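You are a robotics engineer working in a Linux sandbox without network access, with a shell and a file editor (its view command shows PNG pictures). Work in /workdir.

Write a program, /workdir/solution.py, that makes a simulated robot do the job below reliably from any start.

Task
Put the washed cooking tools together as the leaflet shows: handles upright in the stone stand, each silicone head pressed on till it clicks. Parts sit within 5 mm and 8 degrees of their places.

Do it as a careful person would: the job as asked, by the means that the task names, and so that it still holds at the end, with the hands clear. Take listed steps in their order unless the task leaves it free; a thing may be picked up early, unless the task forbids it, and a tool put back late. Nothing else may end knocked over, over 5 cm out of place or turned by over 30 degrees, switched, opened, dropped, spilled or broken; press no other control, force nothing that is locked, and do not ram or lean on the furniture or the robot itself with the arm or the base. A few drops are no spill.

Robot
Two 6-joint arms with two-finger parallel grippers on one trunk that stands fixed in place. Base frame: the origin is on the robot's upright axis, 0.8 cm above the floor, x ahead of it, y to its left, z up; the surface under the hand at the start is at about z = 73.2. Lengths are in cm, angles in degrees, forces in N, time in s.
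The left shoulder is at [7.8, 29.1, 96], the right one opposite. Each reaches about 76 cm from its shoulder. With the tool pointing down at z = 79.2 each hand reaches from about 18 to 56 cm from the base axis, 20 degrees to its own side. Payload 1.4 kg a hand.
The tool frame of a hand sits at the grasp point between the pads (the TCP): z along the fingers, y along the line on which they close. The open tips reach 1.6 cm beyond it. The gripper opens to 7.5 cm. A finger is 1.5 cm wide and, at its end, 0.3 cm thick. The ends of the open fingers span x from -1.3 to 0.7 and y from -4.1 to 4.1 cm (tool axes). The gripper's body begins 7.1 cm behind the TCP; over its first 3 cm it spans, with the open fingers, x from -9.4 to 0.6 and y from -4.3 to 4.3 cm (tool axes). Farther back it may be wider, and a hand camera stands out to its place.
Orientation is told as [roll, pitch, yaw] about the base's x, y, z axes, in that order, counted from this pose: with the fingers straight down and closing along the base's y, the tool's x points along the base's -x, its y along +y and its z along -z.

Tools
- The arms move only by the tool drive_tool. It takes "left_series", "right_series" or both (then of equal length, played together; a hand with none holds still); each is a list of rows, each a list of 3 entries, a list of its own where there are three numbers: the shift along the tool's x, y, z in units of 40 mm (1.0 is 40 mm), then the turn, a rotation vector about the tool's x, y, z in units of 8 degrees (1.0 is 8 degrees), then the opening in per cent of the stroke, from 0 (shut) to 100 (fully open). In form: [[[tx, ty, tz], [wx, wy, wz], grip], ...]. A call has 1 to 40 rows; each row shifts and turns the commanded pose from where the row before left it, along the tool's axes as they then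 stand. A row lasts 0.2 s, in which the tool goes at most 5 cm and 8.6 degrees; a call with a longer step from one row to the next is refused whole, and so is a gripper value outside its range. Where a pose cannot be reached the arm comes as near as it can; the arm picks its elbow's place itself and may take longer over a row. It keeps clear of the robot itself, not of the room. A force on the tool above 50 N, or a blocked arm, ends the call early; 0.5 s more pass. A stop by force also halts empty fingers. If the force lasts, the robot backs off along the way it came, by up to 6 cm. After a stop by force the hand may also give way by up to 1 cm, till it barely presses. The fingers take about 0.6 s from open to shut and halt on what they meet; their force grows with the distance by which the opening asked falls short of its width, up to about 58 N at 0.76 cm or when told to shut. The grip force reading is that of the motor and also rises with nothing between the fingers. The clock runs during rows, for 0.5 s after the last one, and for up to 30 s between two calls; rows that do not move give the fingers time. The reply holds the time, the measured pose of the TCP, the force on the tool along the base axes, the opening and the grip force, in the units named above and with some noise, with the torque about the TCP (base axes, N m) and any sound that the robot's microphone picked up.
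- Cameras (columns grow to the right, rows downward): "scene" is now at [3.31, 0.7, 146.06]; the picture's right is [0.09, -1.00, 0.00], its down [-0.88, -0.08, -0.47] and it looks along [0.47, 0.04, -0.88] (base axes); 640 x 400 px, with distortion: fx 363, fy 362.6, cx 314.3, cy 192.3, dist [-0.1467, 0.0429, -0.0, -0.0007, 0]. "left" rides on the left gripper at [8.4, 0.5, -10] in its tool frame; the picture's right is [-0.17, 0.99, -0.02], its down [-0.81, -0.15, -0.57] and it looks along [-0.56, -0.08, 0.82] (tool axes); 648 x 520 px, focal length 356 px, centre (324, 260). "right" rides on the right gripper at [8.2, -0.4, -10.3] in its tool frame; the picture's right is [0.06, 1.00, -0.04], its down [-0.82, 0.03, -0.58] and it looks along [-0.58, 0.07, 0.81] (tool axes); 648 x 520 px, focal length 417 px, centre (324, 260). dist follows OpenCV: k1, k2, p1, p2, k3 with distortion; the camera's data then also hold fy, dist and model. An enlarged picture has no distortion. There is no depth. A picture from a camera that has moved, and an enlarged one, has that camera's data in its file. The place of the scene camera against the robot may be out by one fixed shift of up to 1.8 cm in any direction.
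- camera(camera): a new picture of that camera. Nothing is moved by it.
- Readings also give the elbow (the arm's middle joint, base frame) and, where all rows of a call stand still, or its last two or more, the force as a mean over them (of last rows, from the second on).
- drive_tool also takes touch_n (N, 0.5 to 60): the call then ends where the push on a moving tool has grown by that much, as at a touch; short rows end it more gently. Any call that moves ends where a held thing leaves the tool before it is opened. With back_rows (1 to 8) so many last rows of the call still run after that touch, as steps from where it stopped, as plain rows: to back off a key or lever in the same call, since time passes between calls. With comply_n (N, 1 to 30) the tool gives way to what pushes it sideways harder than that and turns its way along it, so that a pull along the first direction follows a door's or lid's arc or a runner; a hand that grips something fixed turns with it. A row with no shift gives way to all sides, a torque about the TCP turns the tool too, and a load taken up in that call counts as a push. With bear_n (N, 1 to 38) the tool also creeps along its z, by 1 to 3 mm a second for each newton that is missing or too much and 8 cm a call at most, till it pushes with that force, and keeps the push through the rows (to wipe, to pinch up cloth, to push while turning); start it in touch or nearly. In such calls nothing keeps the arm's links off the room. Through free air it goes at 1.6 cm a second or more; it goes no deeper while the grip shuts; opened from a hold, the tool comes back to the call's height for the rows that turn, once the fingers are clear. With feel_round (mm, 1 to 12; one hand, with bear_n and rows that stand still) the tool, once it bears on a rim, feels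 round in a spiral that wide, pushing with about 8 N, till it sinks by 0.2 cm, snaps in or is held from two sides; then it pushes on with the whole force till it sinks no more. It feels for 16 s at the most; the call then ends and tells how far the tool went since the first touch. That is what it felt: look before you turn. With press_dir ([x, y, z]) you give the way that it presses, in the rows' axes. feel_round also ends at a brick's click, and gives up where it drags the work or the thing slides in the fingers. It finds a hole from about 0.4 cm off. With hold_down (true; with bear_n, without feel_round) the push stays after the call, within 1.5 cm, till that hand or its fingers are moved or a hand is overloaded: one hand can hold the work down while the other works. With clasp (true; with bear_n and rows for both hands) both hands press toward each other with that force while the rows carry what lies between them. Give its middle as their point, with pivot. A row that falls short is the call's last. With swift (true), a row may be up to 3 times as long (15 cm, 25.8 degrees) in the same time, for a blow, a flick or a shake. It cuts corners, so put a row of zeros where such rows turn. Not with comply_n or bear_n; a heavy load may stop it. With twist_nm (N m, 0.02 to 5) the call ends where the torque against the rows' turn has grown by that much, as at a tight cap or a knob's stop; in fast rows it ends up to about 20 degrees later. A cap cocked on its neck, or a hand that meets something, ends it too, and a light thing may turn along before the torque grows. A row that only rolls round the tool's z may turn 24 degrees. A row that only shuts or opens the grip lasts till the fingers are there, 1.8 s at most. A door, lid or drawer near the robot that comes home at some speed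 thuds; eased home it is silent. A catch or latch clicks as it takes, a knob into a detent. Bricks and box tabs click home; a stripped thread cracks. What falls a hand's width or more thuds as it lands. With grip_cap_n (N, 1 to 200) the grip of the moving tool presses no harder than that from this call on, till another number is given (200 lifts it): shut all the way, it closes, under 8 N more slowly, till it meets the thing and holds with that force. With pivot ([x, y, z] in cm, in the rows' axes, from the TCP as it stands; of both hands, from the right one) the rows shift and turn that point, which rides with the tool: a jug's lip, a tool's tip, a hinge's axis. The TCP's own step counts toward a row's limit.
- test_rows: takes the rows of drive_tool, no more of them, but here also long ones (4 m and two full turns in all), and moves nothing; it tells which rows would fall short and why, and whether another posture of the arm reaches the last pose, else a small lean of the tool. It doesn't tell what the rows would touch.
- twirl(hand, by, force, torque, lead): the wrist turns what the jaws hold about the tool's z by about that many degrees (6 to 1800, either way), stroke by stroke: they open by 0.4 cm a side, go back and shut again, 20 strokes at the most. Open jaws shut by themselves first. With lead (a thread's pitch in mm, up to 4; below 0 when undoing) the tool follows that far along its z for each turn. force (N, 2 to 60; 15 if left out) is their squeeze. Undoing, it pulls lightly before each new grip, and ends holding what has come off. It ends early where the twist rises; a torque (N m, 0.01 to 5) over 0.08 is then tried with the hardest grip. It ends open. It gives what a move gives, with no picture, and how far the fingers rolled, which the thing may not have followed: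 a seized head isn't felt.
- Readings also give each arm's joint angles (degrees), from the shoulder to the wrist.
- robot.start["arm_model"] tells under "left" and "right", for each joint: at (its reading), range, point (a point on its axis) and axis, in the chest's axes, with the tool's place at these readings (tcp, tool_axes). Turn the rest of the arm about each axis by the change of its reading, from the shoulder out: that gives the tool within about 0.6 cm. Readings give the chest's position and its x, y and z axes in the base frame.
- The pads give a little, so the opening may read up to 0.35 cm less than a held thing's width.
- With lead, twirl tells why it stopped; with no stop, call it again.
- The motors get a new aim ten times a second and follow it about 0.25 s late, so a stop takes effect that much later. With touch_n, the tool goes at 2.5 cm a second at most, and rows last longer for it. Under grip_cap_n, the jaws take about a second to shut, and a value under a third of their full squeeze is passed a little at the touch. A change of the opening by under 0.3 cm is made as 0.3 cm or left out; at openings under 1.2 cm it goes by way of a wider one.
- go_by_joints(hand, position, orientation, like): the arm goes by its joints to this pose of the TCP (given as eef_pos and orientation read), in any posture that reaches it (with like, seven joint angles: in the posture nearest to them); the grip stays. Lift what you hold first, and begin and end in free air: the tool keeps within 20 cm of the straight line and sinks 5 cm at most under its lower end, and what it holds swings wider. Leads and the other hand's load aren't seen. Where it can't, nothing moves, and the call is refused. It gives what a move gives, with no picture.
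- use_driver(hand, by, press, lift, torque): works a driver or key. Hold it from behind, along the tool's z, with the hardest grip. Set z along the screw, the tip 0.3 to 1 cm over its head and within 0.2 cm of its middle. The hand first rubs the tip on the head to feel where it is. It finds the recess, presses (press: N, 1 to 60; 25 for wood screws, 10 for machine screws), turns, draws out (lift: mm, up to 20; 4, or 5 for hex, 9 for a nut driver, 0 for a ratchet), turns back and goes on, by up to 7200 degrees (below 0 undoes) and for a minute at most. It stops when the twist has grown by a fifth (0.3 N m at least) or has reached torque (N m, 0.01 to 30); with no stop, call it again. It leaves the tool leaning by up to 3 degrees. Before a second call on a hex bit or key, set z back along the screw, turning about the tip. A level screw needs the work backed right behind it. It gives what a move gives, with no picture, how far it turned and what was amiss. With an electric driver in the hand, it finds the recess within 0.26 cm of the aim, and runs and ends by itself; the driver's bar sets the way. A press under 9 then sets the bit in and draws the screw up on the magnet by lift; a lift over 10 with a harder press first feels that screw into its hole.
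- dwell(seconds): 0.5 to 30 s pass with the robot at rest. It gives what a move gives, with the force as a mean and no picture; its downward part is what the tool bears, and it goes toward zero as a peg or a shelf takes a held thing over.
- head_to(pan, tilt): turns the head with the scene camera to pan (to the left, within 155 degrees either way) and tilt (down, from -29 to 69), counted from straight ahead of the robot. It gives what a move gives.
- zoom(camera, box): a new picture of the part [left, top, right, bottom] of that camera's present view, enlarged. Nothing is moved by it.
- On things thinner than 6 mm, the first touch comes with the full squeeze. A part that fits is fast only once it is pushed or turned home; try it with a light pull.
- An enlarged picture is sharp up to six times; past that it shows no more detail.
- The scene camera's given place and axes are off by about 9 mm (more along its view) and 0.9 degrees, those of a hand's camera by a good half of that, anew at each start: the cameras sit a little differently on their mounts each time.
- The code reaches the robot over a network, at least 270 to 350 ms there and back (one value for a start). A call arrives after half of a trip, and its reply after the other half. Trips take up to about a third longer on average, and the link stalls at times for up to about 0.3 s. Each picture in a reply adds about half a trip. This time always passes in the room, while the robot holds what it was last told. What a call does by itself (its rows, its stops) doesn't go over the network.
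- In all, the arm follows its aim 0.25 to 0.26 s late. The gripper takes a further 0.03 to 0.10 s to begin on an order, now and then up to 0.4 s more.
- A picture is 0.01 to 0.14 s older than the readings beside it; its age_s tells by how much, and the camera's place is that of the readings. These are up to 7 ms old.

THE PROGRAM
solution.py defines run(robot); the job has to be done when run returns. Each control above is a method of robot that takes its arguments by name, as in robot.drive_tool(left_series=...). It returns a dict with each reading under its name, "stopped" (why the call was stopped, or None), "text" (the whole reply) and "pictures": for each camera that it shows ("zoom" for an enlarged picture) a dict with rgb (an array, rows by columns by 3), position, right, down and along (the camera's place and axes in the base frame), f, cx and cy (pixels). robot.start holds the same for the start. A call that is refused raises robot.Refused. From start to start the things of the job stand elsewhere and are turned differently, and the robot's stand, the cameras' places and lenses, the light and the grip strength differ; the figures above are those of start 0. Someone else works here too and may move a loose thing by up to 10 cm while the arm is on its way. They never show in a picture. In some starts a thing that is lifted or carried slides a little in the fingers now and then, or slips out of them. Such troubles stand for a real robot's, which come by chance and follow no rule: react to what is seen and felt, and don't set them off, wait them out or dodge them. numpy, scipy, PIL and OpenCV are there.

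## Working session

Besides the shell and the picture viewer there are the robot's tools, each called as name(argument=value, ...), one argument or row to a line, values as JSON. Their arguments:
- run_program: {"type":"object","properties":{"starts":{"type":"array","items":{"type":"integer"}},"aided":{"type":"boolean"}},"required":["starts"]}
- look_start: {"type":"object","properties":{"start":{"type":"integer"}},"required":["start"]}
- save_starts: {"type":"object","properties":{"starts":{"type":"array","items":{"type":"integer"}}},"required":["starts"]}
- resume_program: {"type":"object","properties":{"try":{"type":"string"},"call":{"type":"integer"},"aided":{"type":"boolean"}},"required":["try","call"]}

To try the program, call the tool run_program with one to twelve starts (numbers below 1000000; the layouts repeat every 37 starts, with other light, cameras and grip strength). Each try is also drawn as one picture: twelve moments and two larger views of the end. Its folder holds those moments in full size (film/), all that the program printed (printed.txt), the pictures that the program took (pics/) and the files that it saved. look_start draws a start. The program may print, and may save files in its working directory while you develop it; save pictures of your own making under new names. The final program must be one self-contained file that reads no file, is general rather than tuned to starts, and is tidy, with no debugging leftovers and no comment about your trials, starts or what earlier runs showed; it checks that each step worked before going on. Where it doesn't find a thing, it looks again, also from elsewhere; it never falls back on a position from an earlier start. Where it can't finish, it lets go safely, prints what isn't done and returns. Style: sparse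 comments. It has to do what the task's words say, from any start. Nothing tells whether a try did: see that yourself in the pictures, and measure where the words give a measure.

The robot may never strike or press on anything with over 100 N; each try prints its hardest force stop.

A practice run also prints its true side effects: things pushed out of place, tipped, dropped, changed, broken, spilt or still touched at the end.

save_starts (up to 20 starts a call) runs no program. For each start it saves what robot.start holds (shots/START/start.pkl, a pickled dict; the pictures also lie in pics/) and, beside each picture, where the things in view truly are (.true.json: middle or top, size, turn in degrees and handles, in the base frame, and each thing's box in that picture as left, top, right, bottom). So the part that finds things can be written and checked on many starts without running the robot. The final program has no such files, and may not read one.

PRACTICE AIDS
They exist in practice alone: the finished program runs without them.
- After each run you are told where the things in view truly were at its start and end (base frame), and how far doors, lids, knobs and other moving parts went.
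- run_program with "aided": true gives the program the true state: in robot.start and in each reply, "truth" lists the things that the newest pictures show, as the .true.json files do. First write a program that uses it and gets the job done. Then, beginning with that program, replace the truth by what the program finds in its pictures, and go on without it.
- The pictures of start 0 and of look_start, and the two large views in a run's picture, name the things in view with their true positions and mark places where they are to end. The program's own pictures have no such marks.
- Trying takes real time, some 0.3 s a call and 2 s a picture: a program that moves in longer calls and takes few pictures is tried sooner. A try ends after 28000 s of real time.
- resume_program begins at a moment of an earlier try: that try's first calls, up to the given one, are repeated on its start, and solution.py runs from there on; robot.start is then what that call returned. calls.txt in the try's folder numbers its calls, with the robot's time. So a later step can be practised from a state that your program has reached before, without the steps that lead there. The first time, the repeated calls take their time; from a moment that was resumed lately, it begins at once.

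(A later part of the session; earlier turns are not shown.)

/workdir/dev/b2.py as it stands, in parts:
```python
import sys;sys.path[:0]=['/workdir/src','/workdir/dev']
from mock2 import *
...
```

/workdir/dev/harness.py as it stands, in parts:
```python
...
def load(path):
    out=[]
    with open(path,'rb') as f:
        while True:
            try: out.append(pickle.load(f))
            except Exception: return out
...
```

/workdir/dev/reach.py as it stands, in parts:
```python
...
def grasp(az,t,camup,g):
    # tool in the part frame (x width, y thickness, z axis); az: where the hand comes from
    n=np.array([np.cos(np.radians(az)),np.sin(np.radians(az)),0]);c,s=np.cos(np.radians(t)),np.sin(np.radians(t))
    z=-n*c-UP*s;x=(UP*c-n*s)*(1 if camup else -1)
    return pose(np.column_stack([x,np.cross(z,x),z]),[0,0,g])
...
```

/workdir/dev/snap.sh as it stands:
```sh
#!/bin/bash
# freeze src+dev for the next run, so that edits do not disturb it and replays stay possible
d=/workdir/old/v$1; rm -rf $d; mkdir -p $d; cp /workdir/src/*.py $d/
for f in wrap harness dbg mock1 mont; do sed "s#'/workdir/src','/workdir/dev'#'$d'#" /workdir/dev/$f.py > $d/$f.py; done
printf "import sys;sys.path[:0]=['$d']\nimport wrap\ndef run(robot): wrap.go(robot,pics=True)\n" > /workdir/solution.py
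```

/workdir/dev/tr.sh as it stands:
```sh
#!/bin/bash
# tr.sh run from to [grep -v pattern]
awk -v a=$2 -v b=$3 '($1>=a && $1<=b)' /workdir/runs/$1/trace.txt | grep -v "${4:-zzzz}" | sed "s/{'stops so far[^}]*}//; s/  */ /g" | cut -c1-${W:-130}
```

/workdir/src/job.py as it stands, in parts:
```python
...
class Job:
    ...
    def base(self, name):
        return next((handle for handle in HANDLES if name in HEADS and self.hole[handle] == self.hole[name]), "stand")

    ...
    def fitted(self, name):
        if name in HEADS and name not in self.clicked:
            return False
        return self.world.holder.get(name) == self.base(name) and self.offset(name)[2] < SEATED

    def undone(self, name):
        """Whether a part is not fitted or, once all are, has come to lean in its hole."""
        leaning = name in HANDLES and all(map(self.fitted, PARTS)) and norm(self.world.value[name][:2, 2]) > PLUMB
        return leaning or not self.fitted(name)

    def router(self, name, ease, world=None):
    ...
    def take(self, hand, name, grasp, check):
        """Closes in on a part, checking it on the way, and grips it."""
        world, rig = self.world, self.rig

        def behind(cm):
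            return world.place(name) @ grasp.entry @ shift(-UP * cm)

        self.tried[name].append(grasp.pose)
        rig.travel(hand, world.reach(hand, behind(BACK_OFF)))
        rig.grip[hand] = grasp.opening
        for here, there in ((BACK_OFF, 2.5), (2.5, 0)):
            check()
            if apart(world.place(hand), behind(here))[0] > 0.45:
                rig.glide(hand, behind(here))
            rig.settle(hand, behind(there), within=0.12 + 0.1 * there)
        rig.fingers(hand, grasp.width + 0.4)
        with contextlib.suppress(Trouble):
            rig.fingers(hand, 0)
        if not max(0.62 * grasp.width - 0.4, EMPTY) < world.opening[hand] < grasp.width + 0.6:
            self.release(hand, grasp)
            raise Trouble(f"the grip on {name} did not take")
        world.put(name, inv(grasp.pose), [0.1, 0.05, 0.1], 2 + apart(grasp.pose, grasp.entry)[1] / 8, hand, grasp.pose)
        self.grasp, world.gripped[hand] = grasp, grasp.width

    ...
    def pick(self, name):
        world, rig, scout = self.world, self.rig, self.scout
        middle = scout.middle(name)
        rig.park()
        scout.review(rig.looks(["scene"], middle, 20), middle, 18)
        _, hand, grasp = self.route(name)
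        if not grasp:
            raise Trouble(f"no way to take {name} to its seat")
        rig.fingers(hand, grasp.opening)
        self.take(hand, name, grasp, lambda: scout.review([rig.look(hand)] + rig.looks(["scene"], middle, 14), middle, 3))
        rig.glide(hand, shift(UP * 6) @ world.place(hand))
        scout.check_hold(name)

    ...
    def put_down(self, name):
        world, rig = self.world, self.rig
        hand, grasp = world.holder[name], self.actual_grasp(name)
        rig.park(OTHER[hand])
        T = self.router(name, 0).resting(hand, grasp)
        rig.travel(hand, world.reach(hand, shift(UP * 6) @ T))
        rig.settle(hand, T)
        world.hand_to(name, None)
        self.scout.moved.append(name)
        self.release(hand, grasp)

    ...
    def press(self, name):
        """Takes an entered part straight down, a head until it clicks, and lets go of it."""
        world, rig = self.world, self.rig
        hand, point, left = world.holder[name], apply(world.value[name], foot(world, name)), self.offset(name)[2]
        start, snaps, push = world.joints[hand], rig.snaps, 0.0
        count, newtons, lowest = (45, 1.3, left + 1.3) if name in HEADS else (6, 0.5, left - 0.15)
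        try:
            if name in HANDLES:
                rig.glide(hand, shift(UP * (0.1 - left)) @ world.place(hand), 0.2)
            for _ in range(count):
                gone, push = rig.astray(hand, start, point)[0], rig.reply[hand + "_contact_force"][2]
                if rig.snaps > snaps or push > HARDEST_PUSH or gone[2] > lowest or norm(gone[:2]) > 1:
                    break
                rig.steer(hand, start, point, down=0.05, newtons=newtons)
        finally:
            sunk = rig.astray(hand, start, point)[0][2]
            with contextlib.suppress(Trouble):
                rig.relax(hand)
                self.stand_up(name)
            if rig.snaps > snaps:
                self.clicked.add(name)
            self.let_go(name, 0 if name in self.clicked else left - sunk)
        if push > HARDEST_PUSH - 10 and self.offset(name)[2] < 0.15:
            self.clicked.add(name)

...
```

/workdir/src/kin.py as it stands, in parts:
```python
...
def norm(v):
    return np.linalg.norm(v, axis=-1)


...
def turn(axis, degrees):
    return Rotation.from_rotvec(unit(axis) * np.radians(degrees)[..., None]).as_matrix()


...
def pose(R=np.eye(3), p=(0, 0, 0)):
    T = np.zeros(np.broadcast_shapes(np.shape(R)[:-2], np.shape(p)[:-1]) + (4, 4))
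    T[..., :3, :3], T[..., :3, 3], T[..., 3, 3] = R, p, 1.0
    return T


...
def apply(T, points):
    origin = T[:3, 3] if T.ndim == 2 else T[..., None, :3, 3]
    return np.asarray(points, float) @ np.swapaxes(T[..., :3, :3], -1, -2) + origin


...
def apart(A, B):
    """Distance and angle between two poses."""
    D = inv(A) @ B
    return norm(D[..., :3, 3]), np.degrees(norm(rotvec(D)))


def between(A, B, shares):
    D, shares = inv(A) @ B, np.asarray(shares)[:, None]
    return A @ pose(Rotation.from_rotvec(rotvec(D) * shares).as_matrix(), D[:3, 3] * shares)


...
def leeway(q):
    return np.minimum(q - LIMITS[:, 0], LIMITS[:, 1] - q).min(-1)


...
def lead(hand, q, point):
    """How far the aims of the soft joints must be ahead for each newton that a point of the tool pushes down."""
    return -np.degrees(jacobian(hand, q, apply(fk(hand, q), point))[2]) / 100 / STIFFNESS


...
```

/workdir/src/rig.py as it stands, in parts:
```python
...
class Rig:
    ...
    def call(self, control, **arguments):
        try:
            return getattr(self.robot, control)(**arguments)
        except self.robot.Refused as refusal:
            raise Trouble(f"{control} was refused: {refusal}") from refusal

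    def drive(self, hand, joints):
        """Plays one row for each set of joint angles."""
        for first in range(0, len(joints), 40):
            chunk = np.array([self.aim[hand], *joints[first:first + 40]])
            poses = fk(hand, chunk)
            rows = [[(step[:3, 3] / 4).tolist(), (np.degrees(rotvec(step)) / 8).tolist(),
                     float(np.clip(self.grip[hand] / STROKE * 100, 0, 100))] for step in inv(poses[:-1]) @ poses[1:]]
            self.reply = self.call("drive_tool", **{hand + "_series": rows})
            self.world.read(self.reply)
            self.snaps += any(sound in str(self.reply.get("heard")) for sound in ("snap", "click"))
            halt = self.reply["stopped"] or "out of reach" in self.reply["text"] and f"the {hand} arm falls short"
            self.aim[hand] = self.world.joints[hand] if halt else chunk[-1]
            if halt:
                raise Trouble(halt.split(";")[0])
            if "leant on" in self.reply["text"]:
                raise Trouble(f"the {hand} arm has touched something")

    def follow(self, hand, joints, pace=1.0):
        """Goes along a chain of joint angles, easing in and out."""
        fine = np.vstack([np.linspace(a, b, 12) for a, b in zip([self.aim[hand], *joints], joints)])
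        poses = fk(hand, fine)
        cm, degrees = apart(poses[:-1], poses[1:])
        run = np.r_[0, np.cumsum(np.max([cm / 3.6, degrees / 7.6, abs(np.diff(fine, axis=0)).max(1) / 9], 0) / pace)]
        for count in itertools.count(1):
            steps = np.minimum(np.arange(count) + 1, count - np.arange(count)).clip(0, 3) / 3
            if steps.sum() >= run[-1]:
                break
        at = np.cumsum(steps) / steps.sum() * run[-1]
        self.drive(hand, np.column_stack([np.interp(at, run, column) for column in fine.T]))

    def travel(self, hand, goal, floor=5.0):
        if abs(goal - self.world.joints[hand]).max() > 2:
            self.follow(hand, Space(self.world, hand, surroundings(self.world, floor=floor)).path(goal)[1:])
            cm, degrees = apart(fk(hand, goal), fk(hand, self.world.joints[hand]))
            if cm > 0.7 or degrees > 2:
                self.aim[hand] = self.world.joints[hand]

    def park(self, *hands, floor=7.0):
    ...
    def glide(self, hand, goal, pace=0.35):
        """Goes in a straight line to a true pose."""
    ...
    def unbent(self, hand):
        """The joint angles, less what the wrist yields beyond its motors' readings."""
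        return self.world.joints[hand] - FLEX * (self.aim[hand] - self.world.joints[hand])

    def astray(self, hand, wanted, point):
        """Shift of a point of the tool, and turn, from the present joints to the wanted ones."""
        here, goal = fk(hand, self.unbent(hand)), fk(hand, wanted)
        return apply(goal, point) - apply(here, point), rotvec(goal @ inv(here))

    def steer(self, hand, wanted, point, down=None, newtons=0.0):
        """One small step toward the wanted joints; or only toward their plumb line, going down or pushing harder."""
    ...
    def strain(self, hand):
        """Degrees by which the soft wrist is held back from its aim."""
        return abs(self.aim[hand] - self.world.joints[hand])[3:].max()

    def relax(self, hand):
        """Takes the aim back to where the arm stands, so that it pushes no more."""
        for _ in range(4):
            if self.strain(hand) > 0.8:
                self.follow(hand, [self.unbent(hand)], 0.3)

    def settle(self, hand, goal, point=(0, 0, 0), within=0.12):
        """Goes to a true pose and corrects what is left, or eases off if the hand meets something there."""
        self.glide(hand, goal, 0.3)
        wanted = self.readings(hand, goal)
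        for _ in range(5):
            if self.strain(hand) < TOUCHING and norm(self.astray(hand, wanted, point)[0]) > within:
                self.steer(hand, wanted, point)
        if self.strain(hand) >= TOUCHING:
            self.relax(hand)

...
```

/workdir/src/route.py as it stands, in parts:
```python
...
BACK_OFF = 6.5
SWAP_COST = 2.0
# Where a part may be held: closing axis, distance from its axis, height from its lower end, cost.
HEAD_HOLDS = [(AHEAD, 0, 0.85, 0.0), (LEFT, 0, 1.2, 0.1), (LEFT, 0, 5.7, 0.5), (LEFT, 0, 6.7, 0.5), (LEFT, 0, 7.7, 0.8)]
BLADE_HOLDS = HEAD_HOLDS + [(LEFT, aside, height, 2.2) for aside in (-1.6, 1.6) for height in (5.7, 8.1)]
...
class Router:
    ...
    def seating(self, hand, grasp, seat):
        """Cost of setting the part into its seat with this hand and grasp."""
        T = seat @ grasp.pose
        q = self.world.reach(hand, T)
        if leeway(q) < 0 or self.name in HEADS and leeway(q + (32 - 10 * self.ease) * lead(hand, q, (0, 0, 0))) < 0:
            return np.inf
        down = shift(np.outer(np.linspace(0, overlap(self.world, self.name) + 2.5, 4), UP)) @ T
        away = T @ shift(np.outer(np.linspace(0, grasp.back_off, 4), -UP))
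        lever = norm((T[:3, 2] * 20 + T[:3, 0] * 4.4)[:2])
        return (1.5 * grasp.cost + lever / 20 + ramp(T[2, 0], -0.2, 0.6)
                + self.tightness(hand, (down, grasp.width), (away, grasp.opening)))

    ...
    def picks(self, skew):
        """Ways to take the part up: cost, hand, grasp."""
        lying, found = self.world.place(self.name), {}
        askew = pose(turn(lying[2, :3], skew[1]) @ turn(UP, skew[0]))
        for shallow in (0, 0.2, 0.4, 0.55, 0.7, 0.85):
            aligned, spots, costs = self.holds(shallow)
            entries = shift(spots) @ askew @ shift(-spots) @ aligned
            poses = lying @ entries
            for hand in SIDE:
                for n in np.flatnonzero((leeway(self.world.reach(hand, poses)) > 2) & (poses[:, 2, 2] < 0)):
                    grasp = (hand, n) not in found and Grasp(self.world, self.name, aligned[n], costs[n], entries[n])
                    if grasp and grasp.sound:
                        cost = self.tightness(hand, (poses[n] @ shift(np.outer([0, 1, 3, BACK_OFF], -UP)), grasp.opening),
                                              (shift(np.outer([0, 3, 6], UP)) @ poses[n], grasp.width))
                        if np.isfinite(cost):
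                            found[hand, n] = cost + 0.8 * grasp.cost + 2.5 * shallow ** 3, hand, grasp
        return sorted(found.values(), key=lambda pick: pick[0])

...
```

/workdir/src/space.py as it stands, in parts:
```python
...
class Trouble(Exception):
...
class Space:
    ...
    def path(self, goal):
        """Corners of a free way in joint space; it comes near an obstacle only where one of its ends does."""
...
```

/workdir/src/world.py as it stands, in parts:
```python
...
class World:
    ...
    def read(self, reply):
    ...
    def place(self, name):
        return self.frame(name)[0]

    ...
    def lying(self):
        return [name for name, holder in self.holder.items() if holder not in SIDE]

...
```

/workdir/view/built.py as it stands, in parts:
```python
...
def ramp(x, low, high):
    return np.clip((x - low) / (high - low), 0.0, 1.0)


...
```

```bash
cd /workdir && cat dev/ed.py && python - <<'E'
import sys;sys.path[:0]=['/workdir/dev']
def sub(f,a,b):
    p=f'/workdir/src/{f}.py';s=open(p).read();assert s.count(a)==1,(f,a,s.count(a));open(p,'w').write(s.replace(a,b))
# rig
sub('rig','''            self.aim[hand] = self.world.joints[hand] if halt else chunk[-1]
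            if halt:
                raise Trouble''','''            self.aim[hand] = self.world.joints[hand] if halt else chunk[-1]
            if halt:
                self.restate(hand)
                raise Trouble''')
sub('rig','''    def follow(self, hand''','''    def restate(self, hand):
        """Gives the robot the aim outright, since rows only ever add to it."""
        T = fk(hand, self.aim[hand])
        with contextlib.suppress(Trouble):
            self.reply = self.call("go_by_joints", hand=hand, position=T[:3, 3].tolist(), like=self.reply[hand + "_joint angles"],
                                   orientation=Rotation.from_matrix(T[:3, :3] @ DOWN).as_euler("xyz", True).tolist())
            self.world.read(self.reply)

    def follow(self, hand''')
sub('rig','''            if cm > 0.7 or degrees > 2:
                self.aim[hand] = self.world.joints[hand]
''','''            if cm > 0.45 or degrees > 1.2:
                self.restate(hand)
''')
sub('rig','''        """Degrees by which the soft wrist is held back from its aim."""
        return abs(self.aim[hand] - self.world.joints[hand])[3:].max()
''','''        """Degrees by which the soft wrist is held back from its aim, or the like for a push straight along it."""
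        return max(*abs(self.aim[hand] - self.world.joints[hand])[3:], self.reply[hand + "_contact_force"][2] / 5)
''')
sub('rig','''        for _ in range(4):
            if self.strain(hand) > 0.8:
                self.follow(hand, [self.unbent(hand)], 0.3)
''','''        before = np.inf
        while 0.8 < self.strain(hand) < 0.7 * before:
            before = self.strain(hand)
            self.follow(hand, [self.unbent(hand)], 0.3)
''')
sub('rig','''    def settle(self, hand, goal, point=(0, 0, 0), within=0.12):
        """Goes to a true pose and corrects what is left, or eases off if the hand meets something there."""
        self.glide(hand, goal, 0.3)
''','''    def settle(self, hand, goal, point=(0, 0, 0), within=0.12, stages=1):
        """Goes to a true pose and corrects what is left, or eases off if the hand meets something on the way."""
        for stage in between(self.world.place(hand), goal, np.arange(1, stages + 1) / stages):
            self.glide(hand, stage, 0.3)
            if self.strain(hand) >= TOUCHING:
                break
''')
# job
sub('job','''        for here, there in ((BACK_OFF, 2.5), (2.5, 0)):
            check()
            if apart(world.place(hand), behind(here))[0] > 0.45:
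                rig.glide(hand, behind(here))
            rig.settle(hand, behind(there), within=0.12 + 0.1 * there)
''','''        for here, there, stages in ((BACK_OFF, 2.5, 1), (2.5, 0, 4)):
            check()
            if apart(world.place(hand), behind(here))[0] > 0.45:
                rig.glide(hand, behind(here))
            rig.settle(hand, behind(there), within=0.12 + 0.1 * there, stages=stages)
        if apart(world.place(hand), behind(0))[0] > 0.8:
            rig.glide(hand, behind(BACK_OFF))
            raise Trouble(f"the fingers met something short of {name}")
''')
sub('job','''        rig.settle(hand, T)
''','''        rig.settle(hand, T, stages=9)
''')
sub('job','''            for _ in range(5):
                rig.steer(hand, wanted, point, down=0.22)
''','''            for _ in range(9):
                if rig.astray(hand, wanted, point)[0][2] < 0.85 and rig.strain(hand) < 1.5 * TOUCHING:
                    rig.steer(hand, wanted, point, down=0.22)
''')
sub('job','''                if rig.snaps > snaps or push > HARDEST_PUSH or gone[2] > lowest or norm(gone[:2]) > 1:
                    break
''','''                spent = push > HARDEST_PUSH or rig.strain(hand) > MOST_STRAIN
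                if rig.snaps > snaps or name in self.clicked or spent or gone[2] > lowest or norm(gone[:2]) > 1:
                    break
''')
sub('job','''        """Whether a part is not fitted or, once all are, has come to lean in its hole."""
        leaning = name in HANDLES and all(map(self.fitted, PARTS)) and norm(self.world.value[name][:2, 2]) > PLUMB
        return leaning or not self.fitted(name)
''','''        """Whether a part is not fitted or, once all are, is the head of a tool that leans in its hole."""
        if name in HEADS and all(map(self.fitted, PARTS)):
            return norm(self.world.value[self.base(name)][:2, 2]) > PLUMB
        return not self.fitted(name)
''')
sub('job','''        if not grasp:
            raise Trouble(f"no way to take {name} to its seat")
''','''        if not grasp:
            scout.moved.append(name)
            raise Trouble(f"no way to take {name} to its seat")
''')
sub('route','''SWAP_COST = 2.0
''','''SWAP_COST = 2.0
MOST_STRAIN = 19.0
''')
sub('route','''        if leeway(q) < 0 or self.name in HEADS and leeway(q + (32 - 10 * self.ease) * lead(hand, q, (0, 0, 0))) < 0:
            return np.inf
''','''        if leeway(q) < 0:
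            return np.inf
        give = lead(hand, q, (0, 0, 0)) * (self.name in HEADS)
        if leeway(q + (32 - 10 * self.ease) * give) < 0:
            return np.inf
''')
sub('route','''        return (1.5 * grasp.cost + lever / 20 + ramp(T[2, 0], -0.2, 0.6)
''','''        weakness = ramp(abs(give).max() / MOST_STRAIN, 1 / 26, 1 / 18)
        return (1.5 * grasp.cost + lever / 20 + 3 * weakness + ramp(T[2, 0], -0.2, 0.6)
''')
sub('route','''        askew = pose(turn(lying''','''        lying[2, 3] += max(0, self.world.table - apply(lying, SHAPES[self.name].vertices * self.world.scale)[:, 2].min())
        askew = pose(turn(lying''')
E
grep -h -B1 "snap" runs/01[78]_*/trace.txt | grep snap | sed "s/.*lag \[\(.*\)\] F \[\(.*\)\] g.*/\1 \2/; s/,//g" | awk '{m=0;for(i=4;i<=6;i++){a=$i<0?-$i:$i;if(a>m)m=a};printf "%.0f/%.0f ",m,$9}'
```

```text
def sub(path,a,b):
    path='/workdir/'+path;s=open(path).read();assert s.count(a)==1,(path,a,s.count(a));open(path,'w').write(s.replace(a,b))
def cut(path,a,b,new):
    path='/workdir/'+path;s=open(path).read();i=s.index(a);j=s.index(b,i) if b else len(s);open(path,'w').write(s[:i]+new+s[j:])
6/14 6/11 12/17 14/21 7/16 13/22 12/17 20/22 7/18 15/20 14/19 12/21 11/17 2/12 16/18 14/22 17/21 11/10 5/8 2/10 16/20 6/20 9/16 12/19 1/19 12/17 7/17 14/22 12/20 8/17 4/10 3/8 6/17 7/9 3/4 6/8 4/10 11/18 21/19 10/20 12/18 7/21 8/21 12/21 18/22 19/22 15/23 7/20 21/20 16/23 18/20 9/19 18/22 9/12 6/12 8/19 20/20 12/19 22/21 18/22 16/19 
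```

```bash
cd /workdir && sed -i 's/^MOST_STRAIN = 19.0/MOST_STRAIN = 19.5/' src/route.py && export OMP_NUM_THREADS=1 && (python dev/mock2.py 0 1 2 3 4 5 6 7 8 9 > view/a.txt & python dev/mock2.py 10 11 12 13 14 15 16 17 18 19 > view/b.txt; wait); cat view/a.txt view/b.txt | awk '/stand/{printf "\n%s:",$1;next}{printf " %s",$1} /FAIL|!/{printf "*"}' | tr '\n' ' '; dev/snap.sh 021
```

```text
 0: 21.1 14.4 1: 22.4 19.2 2: 12.7 16.3 3: 17.8 20.0 4: 29.2 24.4 5: 15.8 19.2 6: 24.4 16.2 7: 18.0 19.6 8: 22.5 22.8 9: 26.8 22.7 10: 21.9 23.3 11: 18.2 19.1 12: 21.6 18.8 13: 29.5 16.0 14: 22.4 23.3 15: 21.4 17.3 16: 15.7 16.8 17: 18.5 18.5 18: 15.8 15.3 19: 17.2 17.1
```

run_program(
  starts=[38,39,40,15,16,17,18,19],
)

```text
start 38: the program ran to its end; ended at 924 s after 643 calls; force stops 0; side effects: none; picture: runs/021_start38/film.png
truly, at the start (base frame, cm): stone utensil stand middle [48.0, -1.0, 76.5], turned -52.0 degrees; beech handle middle [47.0, 45.6, 77.2], turned 78.0 degrees; beech handle middle [46.1, 41.3, 77.2], turned 78.0 degrees; beech handle middle [45.1, 37.0, 77.2], turned 78.0 degrees; beech handle middle [44.7, 31.3, 77.2], turned -88.0 degrees; pink spatula head middle [51.8, -29.9, 80.2], turned 95.0 degrees; green turner head middle [42.7, -22.3, 80.2], turned -85.0 degrees; yellow scraper head middle [57.6, -28.7, 75.8], turned -66.0 degrees; blue brush head middle [48.0, -34.1, 76.3], turned 164.0 degrees; ribbed drying board middle [46.2, 38.8, 75.6], turned -102.0 degrees; pegged drying board middle [47.3, -26.1, 75.8], turned -85.0 degrees
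truly, at the end (base frame, cm): stone utensil stand middle [48.0, -1.0, 76.5], turned -52.0 degrees; beech handle middle [41.8, 6.8, 84.0], turned -52.0 degrees; beech handle middle [45.9, 1.7, 84.0], turned 127.0 degrees; beech handle middle [50.1, -3.7, 84.0], turned 128.0 degrees; beech handle middle [54.1, -8.9, 84.0], turned -50.0 degrees; pink spatula head middle [54.1, -8.9, 94.7], turned 130.0 degrees; green turner head middle [50.1, -3.6, 94.7], turned -52.0 degrees; yellow scraper head middle [45.9, 1.7, 94.6], turned -54.0 degrees; blue brush head middle [41.8, 6.8, 94.2], turned 126.0 degrees; ribbed drying board middle [46.2, 38.9, 75.6], turned -102.0 degrees; pegged drying board middle [47.5, -26.5, 75.8], turned -84.0 degrees
All four tools are put together.
calls 643 pics 232 robot 921.6 real 1342 cpu 67

start 39: the program ran to its end; ended at 943 s after 648 calls; force stops 0; side effects: none; picture: runs/021_start39/film.png
truly, at the start (base frame, cm): stone utensil stand middle [42.8, 6.5, 75.6], turned 171.0 degrees; beech handle middle [46.1, 42.5, 76.3], turned -93.0 degrees; beech handle middle [44.5, 37.2, 76.3], turned -96.0 degrees; beech handle middle [44.1, 32.0, 76.3], turned -92.0 degrees; beech handle middle [43.2, 27.0, 76.3], turned -98.0 degrees; pink spatula head middle [52.0, -27.2, 79.7], turned 118.0 degrees; green turner head middle [38.8, -24.0, 79.7], turned -65.0 degrees; yellow scraper head middle [45.9, -17.0, 75.3], turned 92.0 degrees; blue brush head middle [46.6, -30.2, 75.5], turned 177.0 degrees; pegged drying board middle [44.8, -26.2, 74.9], turned -65.0 degrees; ribbed drying board middle [44.6, 34.8, 74.6], turned -96.0 degrees
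truly, at the end (base frame, cm): stone utensil stand middle [42.8, 6.5, 75.6], turned 171.0 degrees; beech handle middle [46.5, 6.0, 83.8], turned 171.0 degrees; beech handle middle [32.0, 8.2, 83.8], turned -9.0 degrees; beech handle middle [53.7, 4.9, 83.8], turned 171.0 degrees; beech handle middle [39.3, 7.0, 83.8], turned 172.0 degrees; pink spatula head middle [32.0, 8.2, 95.5], turned 172.0 degrees; green turner head middle [39.2, 7.0, 95.5], turned -7.0 degrees; yellow scraper head middle [46.5, 6.0, 95.4], turned 171.0 degrees; blue brush head middle [53.7, 4.8, 94.9], turned 171.0 degrees; ribbed drying board middle [44.6, 34.8, 74.6], turned -96.0 degrees; pegged drying board middle [44.6, -25.9, 74.9], turned -66.0 degrees
Setback: handle 4 has slid in the fingers
All four tools are put together.
calls 648 pics 238 robot 941.0 real 1370 cpu 69

start 40: the program ran to its end; ended at 1261 s after 720 calls; force stops 0; side effects: none; picture: runs/021_start40/film.png
truly, at the start (base frame, cm): stone utensil stand middle [44.3, 7.9, 76.3], turned 25.0 degrees; beech handle middle [45.5, 44.1, 77.0], turned -72.0 degrees; beech handle middle [48.0, 40.0, 77.0], turned -69.0 degrees; beech handle middle [50.6, 35.1, 77.0], turned -64.0 degrees; beech handle middle [51.5, 31.1, 77.0], turned -62.0 degrees; pink spatula head middle [52.4, -22.1, 80.3], turned 115.0 degrees; green turner head middle [38.8, -19.3, 80.4], turned -68.0 degrees; yellow scraper head middle [43.6, -11.9, 75.9], turned -104.0 degrees; blue brush head middle [57.5, -27.1, 75.5], turned -156.0 degrees; ribbed drying board middle [48.8, 37.0, 75.3], turned -62.0 degrees; pegged drying board middle [44.7, -21.8, 75.6], turned -68.0 degrees
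truly, at the end (base frame, cm): stone utensil stand middle [44.3, 7.9, 76.3], turned 25.0 degrees; beech handle middle [54.0, 12.5, 84.4], turned -153.0 degrees; beech handle middle [47.5, 9.4, 84.4], turned -154.0 degrees; beech handle middle [34.5, 3.2, 84.4], turned -155.0 degrees; beech handle middle [41.0, 6.3, 84.4], turned -155.0 degrees; pink spatula head middle [34.5, 3.2, 95.9], turned -155.0 degrees; green turner head middle [41.0, 6.3, 96.0], turned 24.0 degrees; yellow scraper head middle [47.5, 9.5, 95.9], turned -154.0 degrees; blue brush head middle [57.5, -27.0, 75.4], turned -158.0 degrees; ribbed drying board middle [48.8, 37.0, 75.3], turned -62.0 degrees; pegged drying board middle [44.7, -21.6, 75.6], turned -68.0 degrees
Setback: no way to take blue to its seat
Setback: no way to take blue to its seat
Setback: no way to take blue to its seat
Setback: no way to take blue to its seat
Setback: no way to take blue to its seat
Setback: no way to take blue to its seat
Setback: no way to take blue to its seat
Setback: no way to take blue to its seat
Setback: no way to take blue to its seat
Setback: no way to take blue to its seat
Not fitted: blue
calls 720 pics 313 robot 1260.6 real 1732 cpu 238

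start 15: the program ran to its end; ended at 1636 s after 847 calls; force stops 0; side effects: none; picture: runs/021_start15/film.png
truly, at the start (base frame, cm): stone utensil stand middle [40.6, 6.0, 75.3], turned 88.0 degrees; beech handle middle [39.0, 46.3, 76.0], turned -75.0 degrees; beech handle middle [39.7, 40.9, 76.0], turned -72.0 degrees; beech handle middle [40.4, 36.0, 76.0], turned -76.0 degrees; beech handle middle [41.8, 31.9, 76.0], turned -68.0 degrees; pink spatula head middle [45.8, -26.1, 79.4], turned 97.0 degrees; green turner head middle [38.2, -16.4, 79.4], turned -91.0 degrees; yellow scraper head middle [50.1, -27.7, 75.0], turned -53.0 degrees; blue brush head middle [37.1, -31.3, 74.7], turned 82.0 degrees; pegged drying board middle [42.6, -21.1, 74.6], turned -91.0 degrees; ribbed drying board middle [40.8, 38.8, 74.3], turned -72.0 degrees
truly, at the end (base frame, cm): stone utensil stand middle [40.6, 6.0, 75.3], turned 88.0 degrees; beech handle middle [40.5, 2.3, 83.5], turned -90.0 degrees; beech handle middle [40.9, 16.9, 83.5], turned -92.0 degrees; beech handle middle [40.8, 9.5, 83.5], turned -90.0 degrees; beech handle middle [40.2, -5.0, 83.5], turned -91.0 degrees; pink spatula head middle [40.9, 16.9, 95.1], turned 88.0 degrees; green turner head middle [40.7, 9.6, 95.2], turned -89.0 degrees; yellow scraper head middle [40.5, 2.3, 95.1], turned 91.0 degrees; blue brush head middle [40.2, -5.0, 94.6], turned 89.0 degrees; ribbed drying board middle [40.8, 38.8, 74.3], turned -72.0 degrees; pegged drying board middle [42.9, -21.2, 74.6], turned -91.0 degrees
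Setback: no way to take handle 2 to its seat
Setback: no way to take handle 2 to its seat
Setback: no way to take handle 2 to its seat
Setback: no way to take handle 2 to its seat
Setback: no way to take handle 2 to its seat
Setback: no way to take handle 3 to its seat
Setback: the grip on handle 4 did not take
Setback: no way to take handle 4 to its seat
All four tools are put together.
calls 847 pics 351 robot 1633.5 real 2421 cpu 526

start 16: the program ran to its end; ended at 1029 s after 647 calls; force stops 0; side effects: none; picture: runs/021_start16/film.png
truly, at the start (base frame, cm): stone utensil stand middle [47.3, 4.5, 76.1], turned -42.0 degrees; beech handle middle [51.8, 45.7, 77.0], turned -86.0 degrees; beech handle middle [50.1, 40.1, 77.0], turned -100.0 degrees; beech handle middle [48.4, 35.5, 77.0], turned -105.0 degrees; beech handle middle [48.0, 30.3, 77.0], turned -98.0 degrees; pink spatula head middle [48.4, -24.4, 80.2], turned 96.0 degrees; green turner head middle [38.3, -16.3, 80.3], turned -84.0 degrees; yellow scraper head middle [40.9, -29.9, 75.8], turned 84.0 degrees; blue brush head middle [33.2, -17.0, 75.8], turned 35.0 degrees; pegged drying board middle [43.4, -20.4, 75.4], turned -84.0 degrees; ribbed drying board middle [50.0, 38.0, 75.2], turned -103.0 degrees
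truly, at the end (base frame, cm): stone utensil stand middle [47.3, 4.6, 76.1], turned -42.0 degrees; beech handle middle [55.5, -2.7, 84.4], turned -42.0 degrees; beech handle middle [50.1, 2.1, 84.4], turned -41.0 degrees; beech handle middle [44.6, 7.1, 84.4], turned -41.0 degrees; beech handle middle [39.0, 11.9, 84.4], turned 139.0 degrees; pink spatula head middle [39.0, 11.9, 96.1], turned 139.0 degrees; green turner head middle [44.6, 7.1, 96.2], turned -41.0 degrees; yellow scraper head middle [50.1, 2.1, 96.0], turned 138.0 degrees; blue brush head middle [55.5, -2.8, 95.6], turned 138.0 degrees; ribbed drying board middle [50.0, 38.0, 75.2], turned -103.0 degrees; pegged drying board middle [43.0, -20.3, 75.4], turned -86.0 degrees
All four tools are put together.
calls 647 pics 228 robot 1026.8 real 1507 cpu 64

start 17: the program ran to its end; ended at 938 s after 643 calls; force stops 0; side effects: none; picture: runs/021_start17/film.png
truly, at the start (base frame, cm): stone utensil stand middle [42.1, 2.8, 76.8], turned -30.0 degrees; beech handle middle [44.4, 43.3, 77.3], turned -69.0 degrees; beech handle middle [46.8, 36.9, 77.3], turned -77.0 degrees; beech handle middle [48.5, 32.3, 77.3], turned -69.0 degrees; beech handle middle [51.2, 27.0, 77.3], turned -66.0 degrees; pink spatula head middle [52.9, -25.7, 81.0], turned 112.0 degrees; green turner head middle [39.3, -22.0, 81.0], turned -64.0 degrees; yellow scraper head middle [44.4, -24.1, 76.5], turned 108.0 degrees; blue brush head middle [44.1, -17.4, 76.6], turned 175.0 degrees; ribbed drying board middle [48.1, 34.8, 75.7], turned -69.0 degrees; pegged drying board middle [45.6, -24.3, 76.1], turned -64.0 degrees
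truly, at the end (base frame, cm): stone utensil stand middle [42.1, 2.8, 76.8], turned -30.0 degrees; beech handle middle [51.8, -2.8, 85.2], turned -31.0 degrees; beech handle middle [32.4, 8.3, 85.2], turned -29.0 degrees; beech handle middle [38.9, 4.6, 85.2], turned -30.0 degrees; beech handle middle [45.4, 0.9, 85.2], turned -30.0 degrees; pink spatula head middle [32.4, 8.3, 97.1], turned 151.0 degrees; green turner head middle [38.8, 4.6, 97.2], turned -30.0 degrees; yellow scraper head middle [45.4, 0.9, 97.1], turned 150.0 degrees; blue brush head middle [51.8, -2.8, 96.6], turned 150.0 degrees; ribbed drying board middle [48.1, 34.8, 75.7], turned -69.0 degrees; pegged drying board middle [45.6, -24.3, 76.1], turned -64.0 degrees
All four tools are put together.
calls 643 pics 234 robot 936.1 real 1325 cpu 69

start 18: the program ran to its end; ended at 1309 s after 812 calls; force stops 0; side effects: none; picture: runs/021_start18/film.png
truly, at the start (base frame, cm): stone utensil stand middle [43.1, -7.1, 76.8], turned 44.0 degrees; beech handle middle [51.3, 40.1, 77.5], turned -139.0 degrees; beech handle middle [48.8, 35.6, 77.5], turned -126.0 degrees; beech handle middle [45.4, 31.2, 77.5], turned -137.0 degrees; beech handle middle [41.7, 25.7, 77.5], turned -128.0 degrees; pink spatula head middle [48.5, -35.6, 80.6], turned 89.0 degrees; green turner head middle [41.2, -25.1, 80.6], turned -92.0 degrees; yellow scraper head middle [53.3, -35.9, 76.4], turned 120.0 degrees; blue brush head middle [37.7, -39.5, 76.4], turned 35.0 degrees; pegged drying board middle [45.3, -29.5, 76.1], turned -92.0 degrees; ribbed drying board middle [46.6, 33.0, 75.9], turned -127.0 degrees
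truly, at the end (base frame, cm): stone utensil stand middle [43.1, -7.1, 76.8], turned 44.0 degrees; beech handle middle [35.7, -14.2, 84.4], turned -136.0 degrees; beech handle middle [45.5, -4.7, 84.4], turned -136.0 degrees; beech handle middle [50.4, -0.1, 84.4], turned -137.0 degrees; beech handle middle [40.7, -9.5, 84.4], turned -138.0 degrees; pink spatula head middle [50.4, -0.1, 95.3], turned -137.0 degrees; green turner head middle [45.5, -4.7, 95.3], turned -137.0 degrees; yellow scraper head middle [40.7, -9.5, 95.2], turned -138.0 degrees; blue brush head middle [35.7, -14.3, 94.8], turned 42.0 degrees; ribbed drying board middle [46.6, 33.2, 75.9], turned -127.0 degrees; pegged drying board middle [45.3, -29.5, 76.1], turned -92.0 degrees
Setback: not where it was: handle 4
Setback: yellow has slid in the fingers
Setback: yellow has slid in the fingers
All four tools are put together.
calls 812 pics 311 robot 1306.7 real 1881 cpu 182

start 19: the program ran to its end; ended at 880 s after 560 calls; force stops 0; side effects: utensil scraper is still touched; picture: runs/021_start19/film.png
truly, at the start (base frame, cm): stone utensil stand middle [43.3, 0.2, 76.1], turned 13.0 degrees; beech handle middle [42.8, 49.4, 77.0], turned -108.0 degrees; beech handle middle [40.0, 45.0, 77.0], turned -111.0 degrees; beech handle middle [39.0, 41.1, 77.0], turned -114.0 degrees; beech handle middle [35.9, 35.8, 77.0], turned -117.0 degrees; pink spatula head middle [42.5, -31.6, 79.8], turned 125.0 degrees; green turner head middle [33.4, -25.4, 79.9], turned -69.0 degrees; yellow scraper head middle [43.8, -23.6, 75.8], turned 119.0 degrees; blue brush head middle [31.7, -31.3, 76.0], turned -91.0 degrees; pegged drying board middle [38.8, -27.8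, 75.4], turned -69.0 degrees; ribbed drying board middle [39.6, 42.8, 75.3], turned -111.0 degrees; leaflet middle [74.5, -4.7, 87.4], turned -87.0 degrees
truly, at the end (base frame, cm): stone utensil stand middle [43.3, 0.2, 76.1], turned 13.0 degrees; beech handle middle [40.1, -0.4, 83.6], turned -167.0 degrees; beech handle middle [46.5, 0.9, 83.6], turned -167.0 degrees; beech handle middle [53.1, 2.4, 83.6], turned -167.0 degrees; beech handle middle [33.4, -2.0, 83.6], turned -167.0 degrees; pink spatula head middle [53.1, 2.4, 94.4], turned -167.0 degrees; green turner head middle [46.5, 0.9, 94.4], turned 12.0 degrees; yellow scraper head middle [39.8, -0.3, 97.2], turned -166.0 degrees; blue brush head middle [31.7, -31.3, 76.0], turned -91.0 degrees; pegged drying board middle [38.8, -27.7, 75.4], turned -68.0 degrees; leaflet middle [74.5, -4.7, 87.4], turned -87.0 degrees
Setback: stopped in row 6 (right hand): the arm was blocked (forearm on something outside)
Setback: the left arm has touched something
Setback: the left arm has touched something
Setback: the left arm has touched something
Setback: the left arm has touched something
Setback: the left arm has touched something
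Setback: the left arm has touched something
Setback: the left arm has touched something
Setback: the left arm has touched something
Setback: the left arm has touched something
Not fitted: yellow, blue
calls 560 pics 213 robot 879.8 real 1229 cpu 104
```

```bash
cd /workdir && n=$(grep -m1 "TROUBLE" runs/021_start19/trace.txt | awk '{print $1}'); W=175 dev/tr.sh 021_start19 $((n-32)) $((n+8)) | grep -v "fit\|AT \|HOLD\|LEAN"; grep "TAKE.*yellow" runs/021_start19/trace.txt; python - <<E
import sys;sys.path[:0]=['/workdir/dev']
from harness import load
L=load('runs/021_start19/log.pkl')
for n in range($n-1,$n+5):
    r=L[n][2];print(n,L[n][0],[l for l in r['text'].split('\n') if not l.startswith(('left_','right_','chest','head','time','left joints','right joints'))])
print(sum(a=='go_by_joints' for a,_,_ in L))
E
```

```text
 516 814 . l 3 [ 36. 6.2 104.4] lag [ 0.03 0.3 0.05 -0.65 0.26 0.29] F [1.2, 1.1, 1.3] g 2.7 
 517 815 . l 1 [ 36.2 6.1 104.2] lag [-0.01 0.38 -0.11 -0.55 0.24 0.26] F [-1.8, 1.3, -0.8] g 2.7 
 518 817 . l 2 [ 36.2 6.2 104.3] lag [ 0.09 0.33 -0.01 -0.69 0.29 0.12] F [-1.9, 0.6, -1.4] g 1.39 
 519 818 . l 2 [ 36.2 6.2 104.2] lag [ 0.05 0.37 -0.13 -0.5 0.15 0.1 ] F [1.0, -0.1, 1.5] g 0.93 
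 519 818 GRIP width 0.99 read 0.93 force 60
 520 820 . r 2 [35.9 3.2 99.8] lag [-0.03 0.01 0.31 -0.78 -0.16 0.33] F [-1.3, -1.5, -0.3] g 4.12 
 521 822 . r 5 [ 34. 0.7 101.4] lag [ 0.05 -0.1 0.11 0.43 -0.19 -0.09] F [2.5, 3.6, 0.2] g 4.12 
 524 822 PASS_ON yellow
 524 822 ENTER yellow
 525 828 . r 16 [ 30.9 -42. 100. ] lag [-0.05 0.34 -0.37 0.24 -0.06 0.04] F [-2.1, 2.5, -2.6] g 4.12 GAP 2.2 2.2@0 6.1 
 527 832 . l 13 [ 38.4 -1.7 100.7] lag [-0.17 0.81 -1.16 0.35 0.13 0.31] F [-5.3, 5.1, 0.1] g 0.93 GAP 6.3 2.2@11 2.4 
 527 832 WATCH right
 528 837 . r 22 [ 36.9 -17.1 96.1] lag [ 0.04 0.28 -0.09 -0.36 -0.52 -0.42] F [1.5, -0.6, 1.9] g 7.51 GAP 6.2 6.2@0 8.3 
 531 837 MISS yellow [ 0.35 -0.39 4.68] [-0.8 0.4 1.6] doubt 0.041
 532 842 . l 5 [38.7 -1.8 99.2] lag [-0.09 0.22 -0.3 -0.32 -0.18 -0.42] F [2.1, -3.2, 1.8] g 0.93 
 533 843 . l 1 [38.8 -1.8 99.3] lag [-0.13 0.51 -0.64 -0.16 -0.23 -0.41] F [-3.2, 3.0, -0.1] g 0.93 
 533 843 WATCH right
 534 849 . r 27 [ 19.8 -17.5 104.6] lag [-0.45 0.81 -0.4 0.9 -0.74 -0.54] F [2.0, -0.4, 1.3] g 7.51 GAP 8.3 3.2@17 3.6 
 537 849 MISS yellow [0.03 0.02 3.15] [-0.1 0.2 0.2] doubt 0.051
 538 852 . l 1 [38.7 -1.7 99. ] lag [-0.14 0.09 -0.51 -0.1 -0.28 -0.31] F [2.6, -4.5, 1.6] g 0.93 
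 539 853 . l 1 [38.8 -1.9 99.4] lag [-0.23 0.47 -0.77 0.28 -0.38 -0.41] F [-2.0, 3.4, 0.4] g 0.93 
 540 854 . l 1 [38.9 -1.9 99.4] lag [-0.23 0.32 -0.33 0. -0.39 -0.41] F [-2.6, 3.1, 0.3] g 0.93 
 540 854 WATCH right
 541 857 . r 10 [ 18.4 -10.8 110.9] lag [-0.18 0.26 -0.08 0.2 0.03 0.02] F [1.0, -1.1, -1.6] g 7.51 GAP 3.9 3.9@0 4.0 
 544 857 MISS yellow [-0.03 0.05 3.26] [0.1 0.4 0.5] doubt 0.058
 545 860 . l 1 [38.8 -1.7 99. ] lag [-0.05 0.1 -0.44 -0.01 -0.11 -0.13] F [3.5, -4.2, 1.8] g 0.9 
 546 861 . l 1 [38.7 -1.8 99.1] lag [-0.11 0.43 -1.05 0.38 -0.04 -0.06] F [-0.9, 1.1, -0.2] g 0.9 
 546 861 WATCH right
 548 864 TROUBLE stopped in row 6 (right hand): the arm was blocked (forearm on something outside)
 548 864 . r 6 [ 15.4 -12.4 107.3] lag [-0.12 -0.19 0.07 -0.12 -0.25 -0.24] F [1.3, 1.6, 0.6] g 7.51 {'the right forearm leant on something, up to 41 N': '', 'hardest press of
 548 864 WITHDRAW
 549 866 TROUBLE the left arm has touched something
 549 866 . l 2 [38.7 -1.8 99. ] lag [-0.13 0.48 -1.43 0.61 -0.1 -0.11] F [0.1, -1.0, -0.3] g 0.9 {'the right forearm leant on something, up to 36 N': '', 'hardest press of bas
 549 866 WITHDRAW
 550 867 TROUBLE the left arm has touched something
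 550 867 . l 2 [38.7 -1.8 99. ] lag [-0.13 0.48 -1.43 0.61 -0.1 -0.11] F [1.0, 0.0, -0.7] g 0.9 {'the right forearm leant on something, up to 36 N': '', 'hardest press of base
 550 867 WITHDRAW
 551 868 TROUBLE the left arm has touched something
 551 868 . l 2 [38.7 -1.8 99. ] lag [-0.13 0.48 -1.43 0.61 -0.1 -0.11] F [1.0, -1.0, 0.3] g 0.9 {'the right forearm leant on something, up to 36 N': '', 'hardest press of base
 551 868 WITHDRAW
 552 870 TROUBLE the left arm has touched something
 552 870 . l 2 [38.7 -1.8 99. ] lag [-0.13 0.48 -1.43 0.61 -0.1 -0.11] F [0.5, 0.0, -0.3] g 0.9 {'the right forearm leant on something, up to 36 N': '', 'hardest press of base
 552 870 WITHDRAW
 553 871 TROUBLE the left arm has touched something
 553 871 . l 2 [38.7 -1.8 99. ] lag [-0.13 0.48 -1.43 0.61 -0.1 -0.11] F [0.0, -0.4, 0.5] g 0.9 {'the right forearm leant on something, up to 36 N': '', 'hardest press of base
 553 871 WITHDRAW
 554 872 TROUBLE the left arm has touched something
 554 872 . l 2 [38.7 -1.8 99. ] lag [-0.13 0.48 -1.43 0.61 -0.1 -0.11] F [0.0, -0.3, 0.3] g 0.9 {'the right forearm leant on something, up to 36 N': '', 'hardest press of base
 554 872 WITHDRAW
 555 874 TROUBLE the left arm has touched something
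 555 874 . l 2 [38.7 -1.8 99. ] lag [-0.13 0.48 -1.43 0.61 -0.1 -0.11] F [0.4, -0.1, 0.1] g 0.9 {'the right forearm leant on something, up to 36 N': '', 'hardest press of base
 555 874 WITHDRAW
 556 875 TROUBLE the left arm has touched something
 556 875 . l 2 [38.7 -1.8 99. ] lag [-0.13 0.48 -1.43 0.61 -0.1 -0.11] F [0.8, 0.0, -1.0] g 0.9 {'the right forearm leant on something, up to 36 N': '', 'hardest press of base
 556 875 WITHDRAW
 483   770 TAKE right yellow w1.0/105d
 503   798 TAKE left yellow t5.7/30d
547 drive_tool ['the right forearm leant on something, up to 54 N', 'hardest press of base, trunk or arm so far: 53 N', 'stops so far: 1', 'stopped in row 6 (right hand): the arm was blocked (forearm on something outside); the commanded pose is now the measured one']
548 go_by_joints ['the right forearm leant on something, up to 41 N', 'hardest press of base, trunk or arm so far: 53 N', 'stops so far: 1']
549 drive_tool ['the right forearm leant on something, up to 36 N', 'hardest press of base, trunk or arm so far: 53 N', 'stops so far: 1']
550 drive_tool ['the right forearm leant on something, up to 36 N', 'hardest press of base, trunk or arm so far: 53 N', 'stops so far: 1']
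551 drive_tool ['the right forearm leant on something, up to 36 N', 'hardest press of base, trunk or arm so far: 53 N', 'stops so far: 1']
552 drive_tool ['the right forearm leant on something, up to 36 N', 'hardest press of base, trunk or arm so far: 53 N', 'stops so far: 1']
2
```

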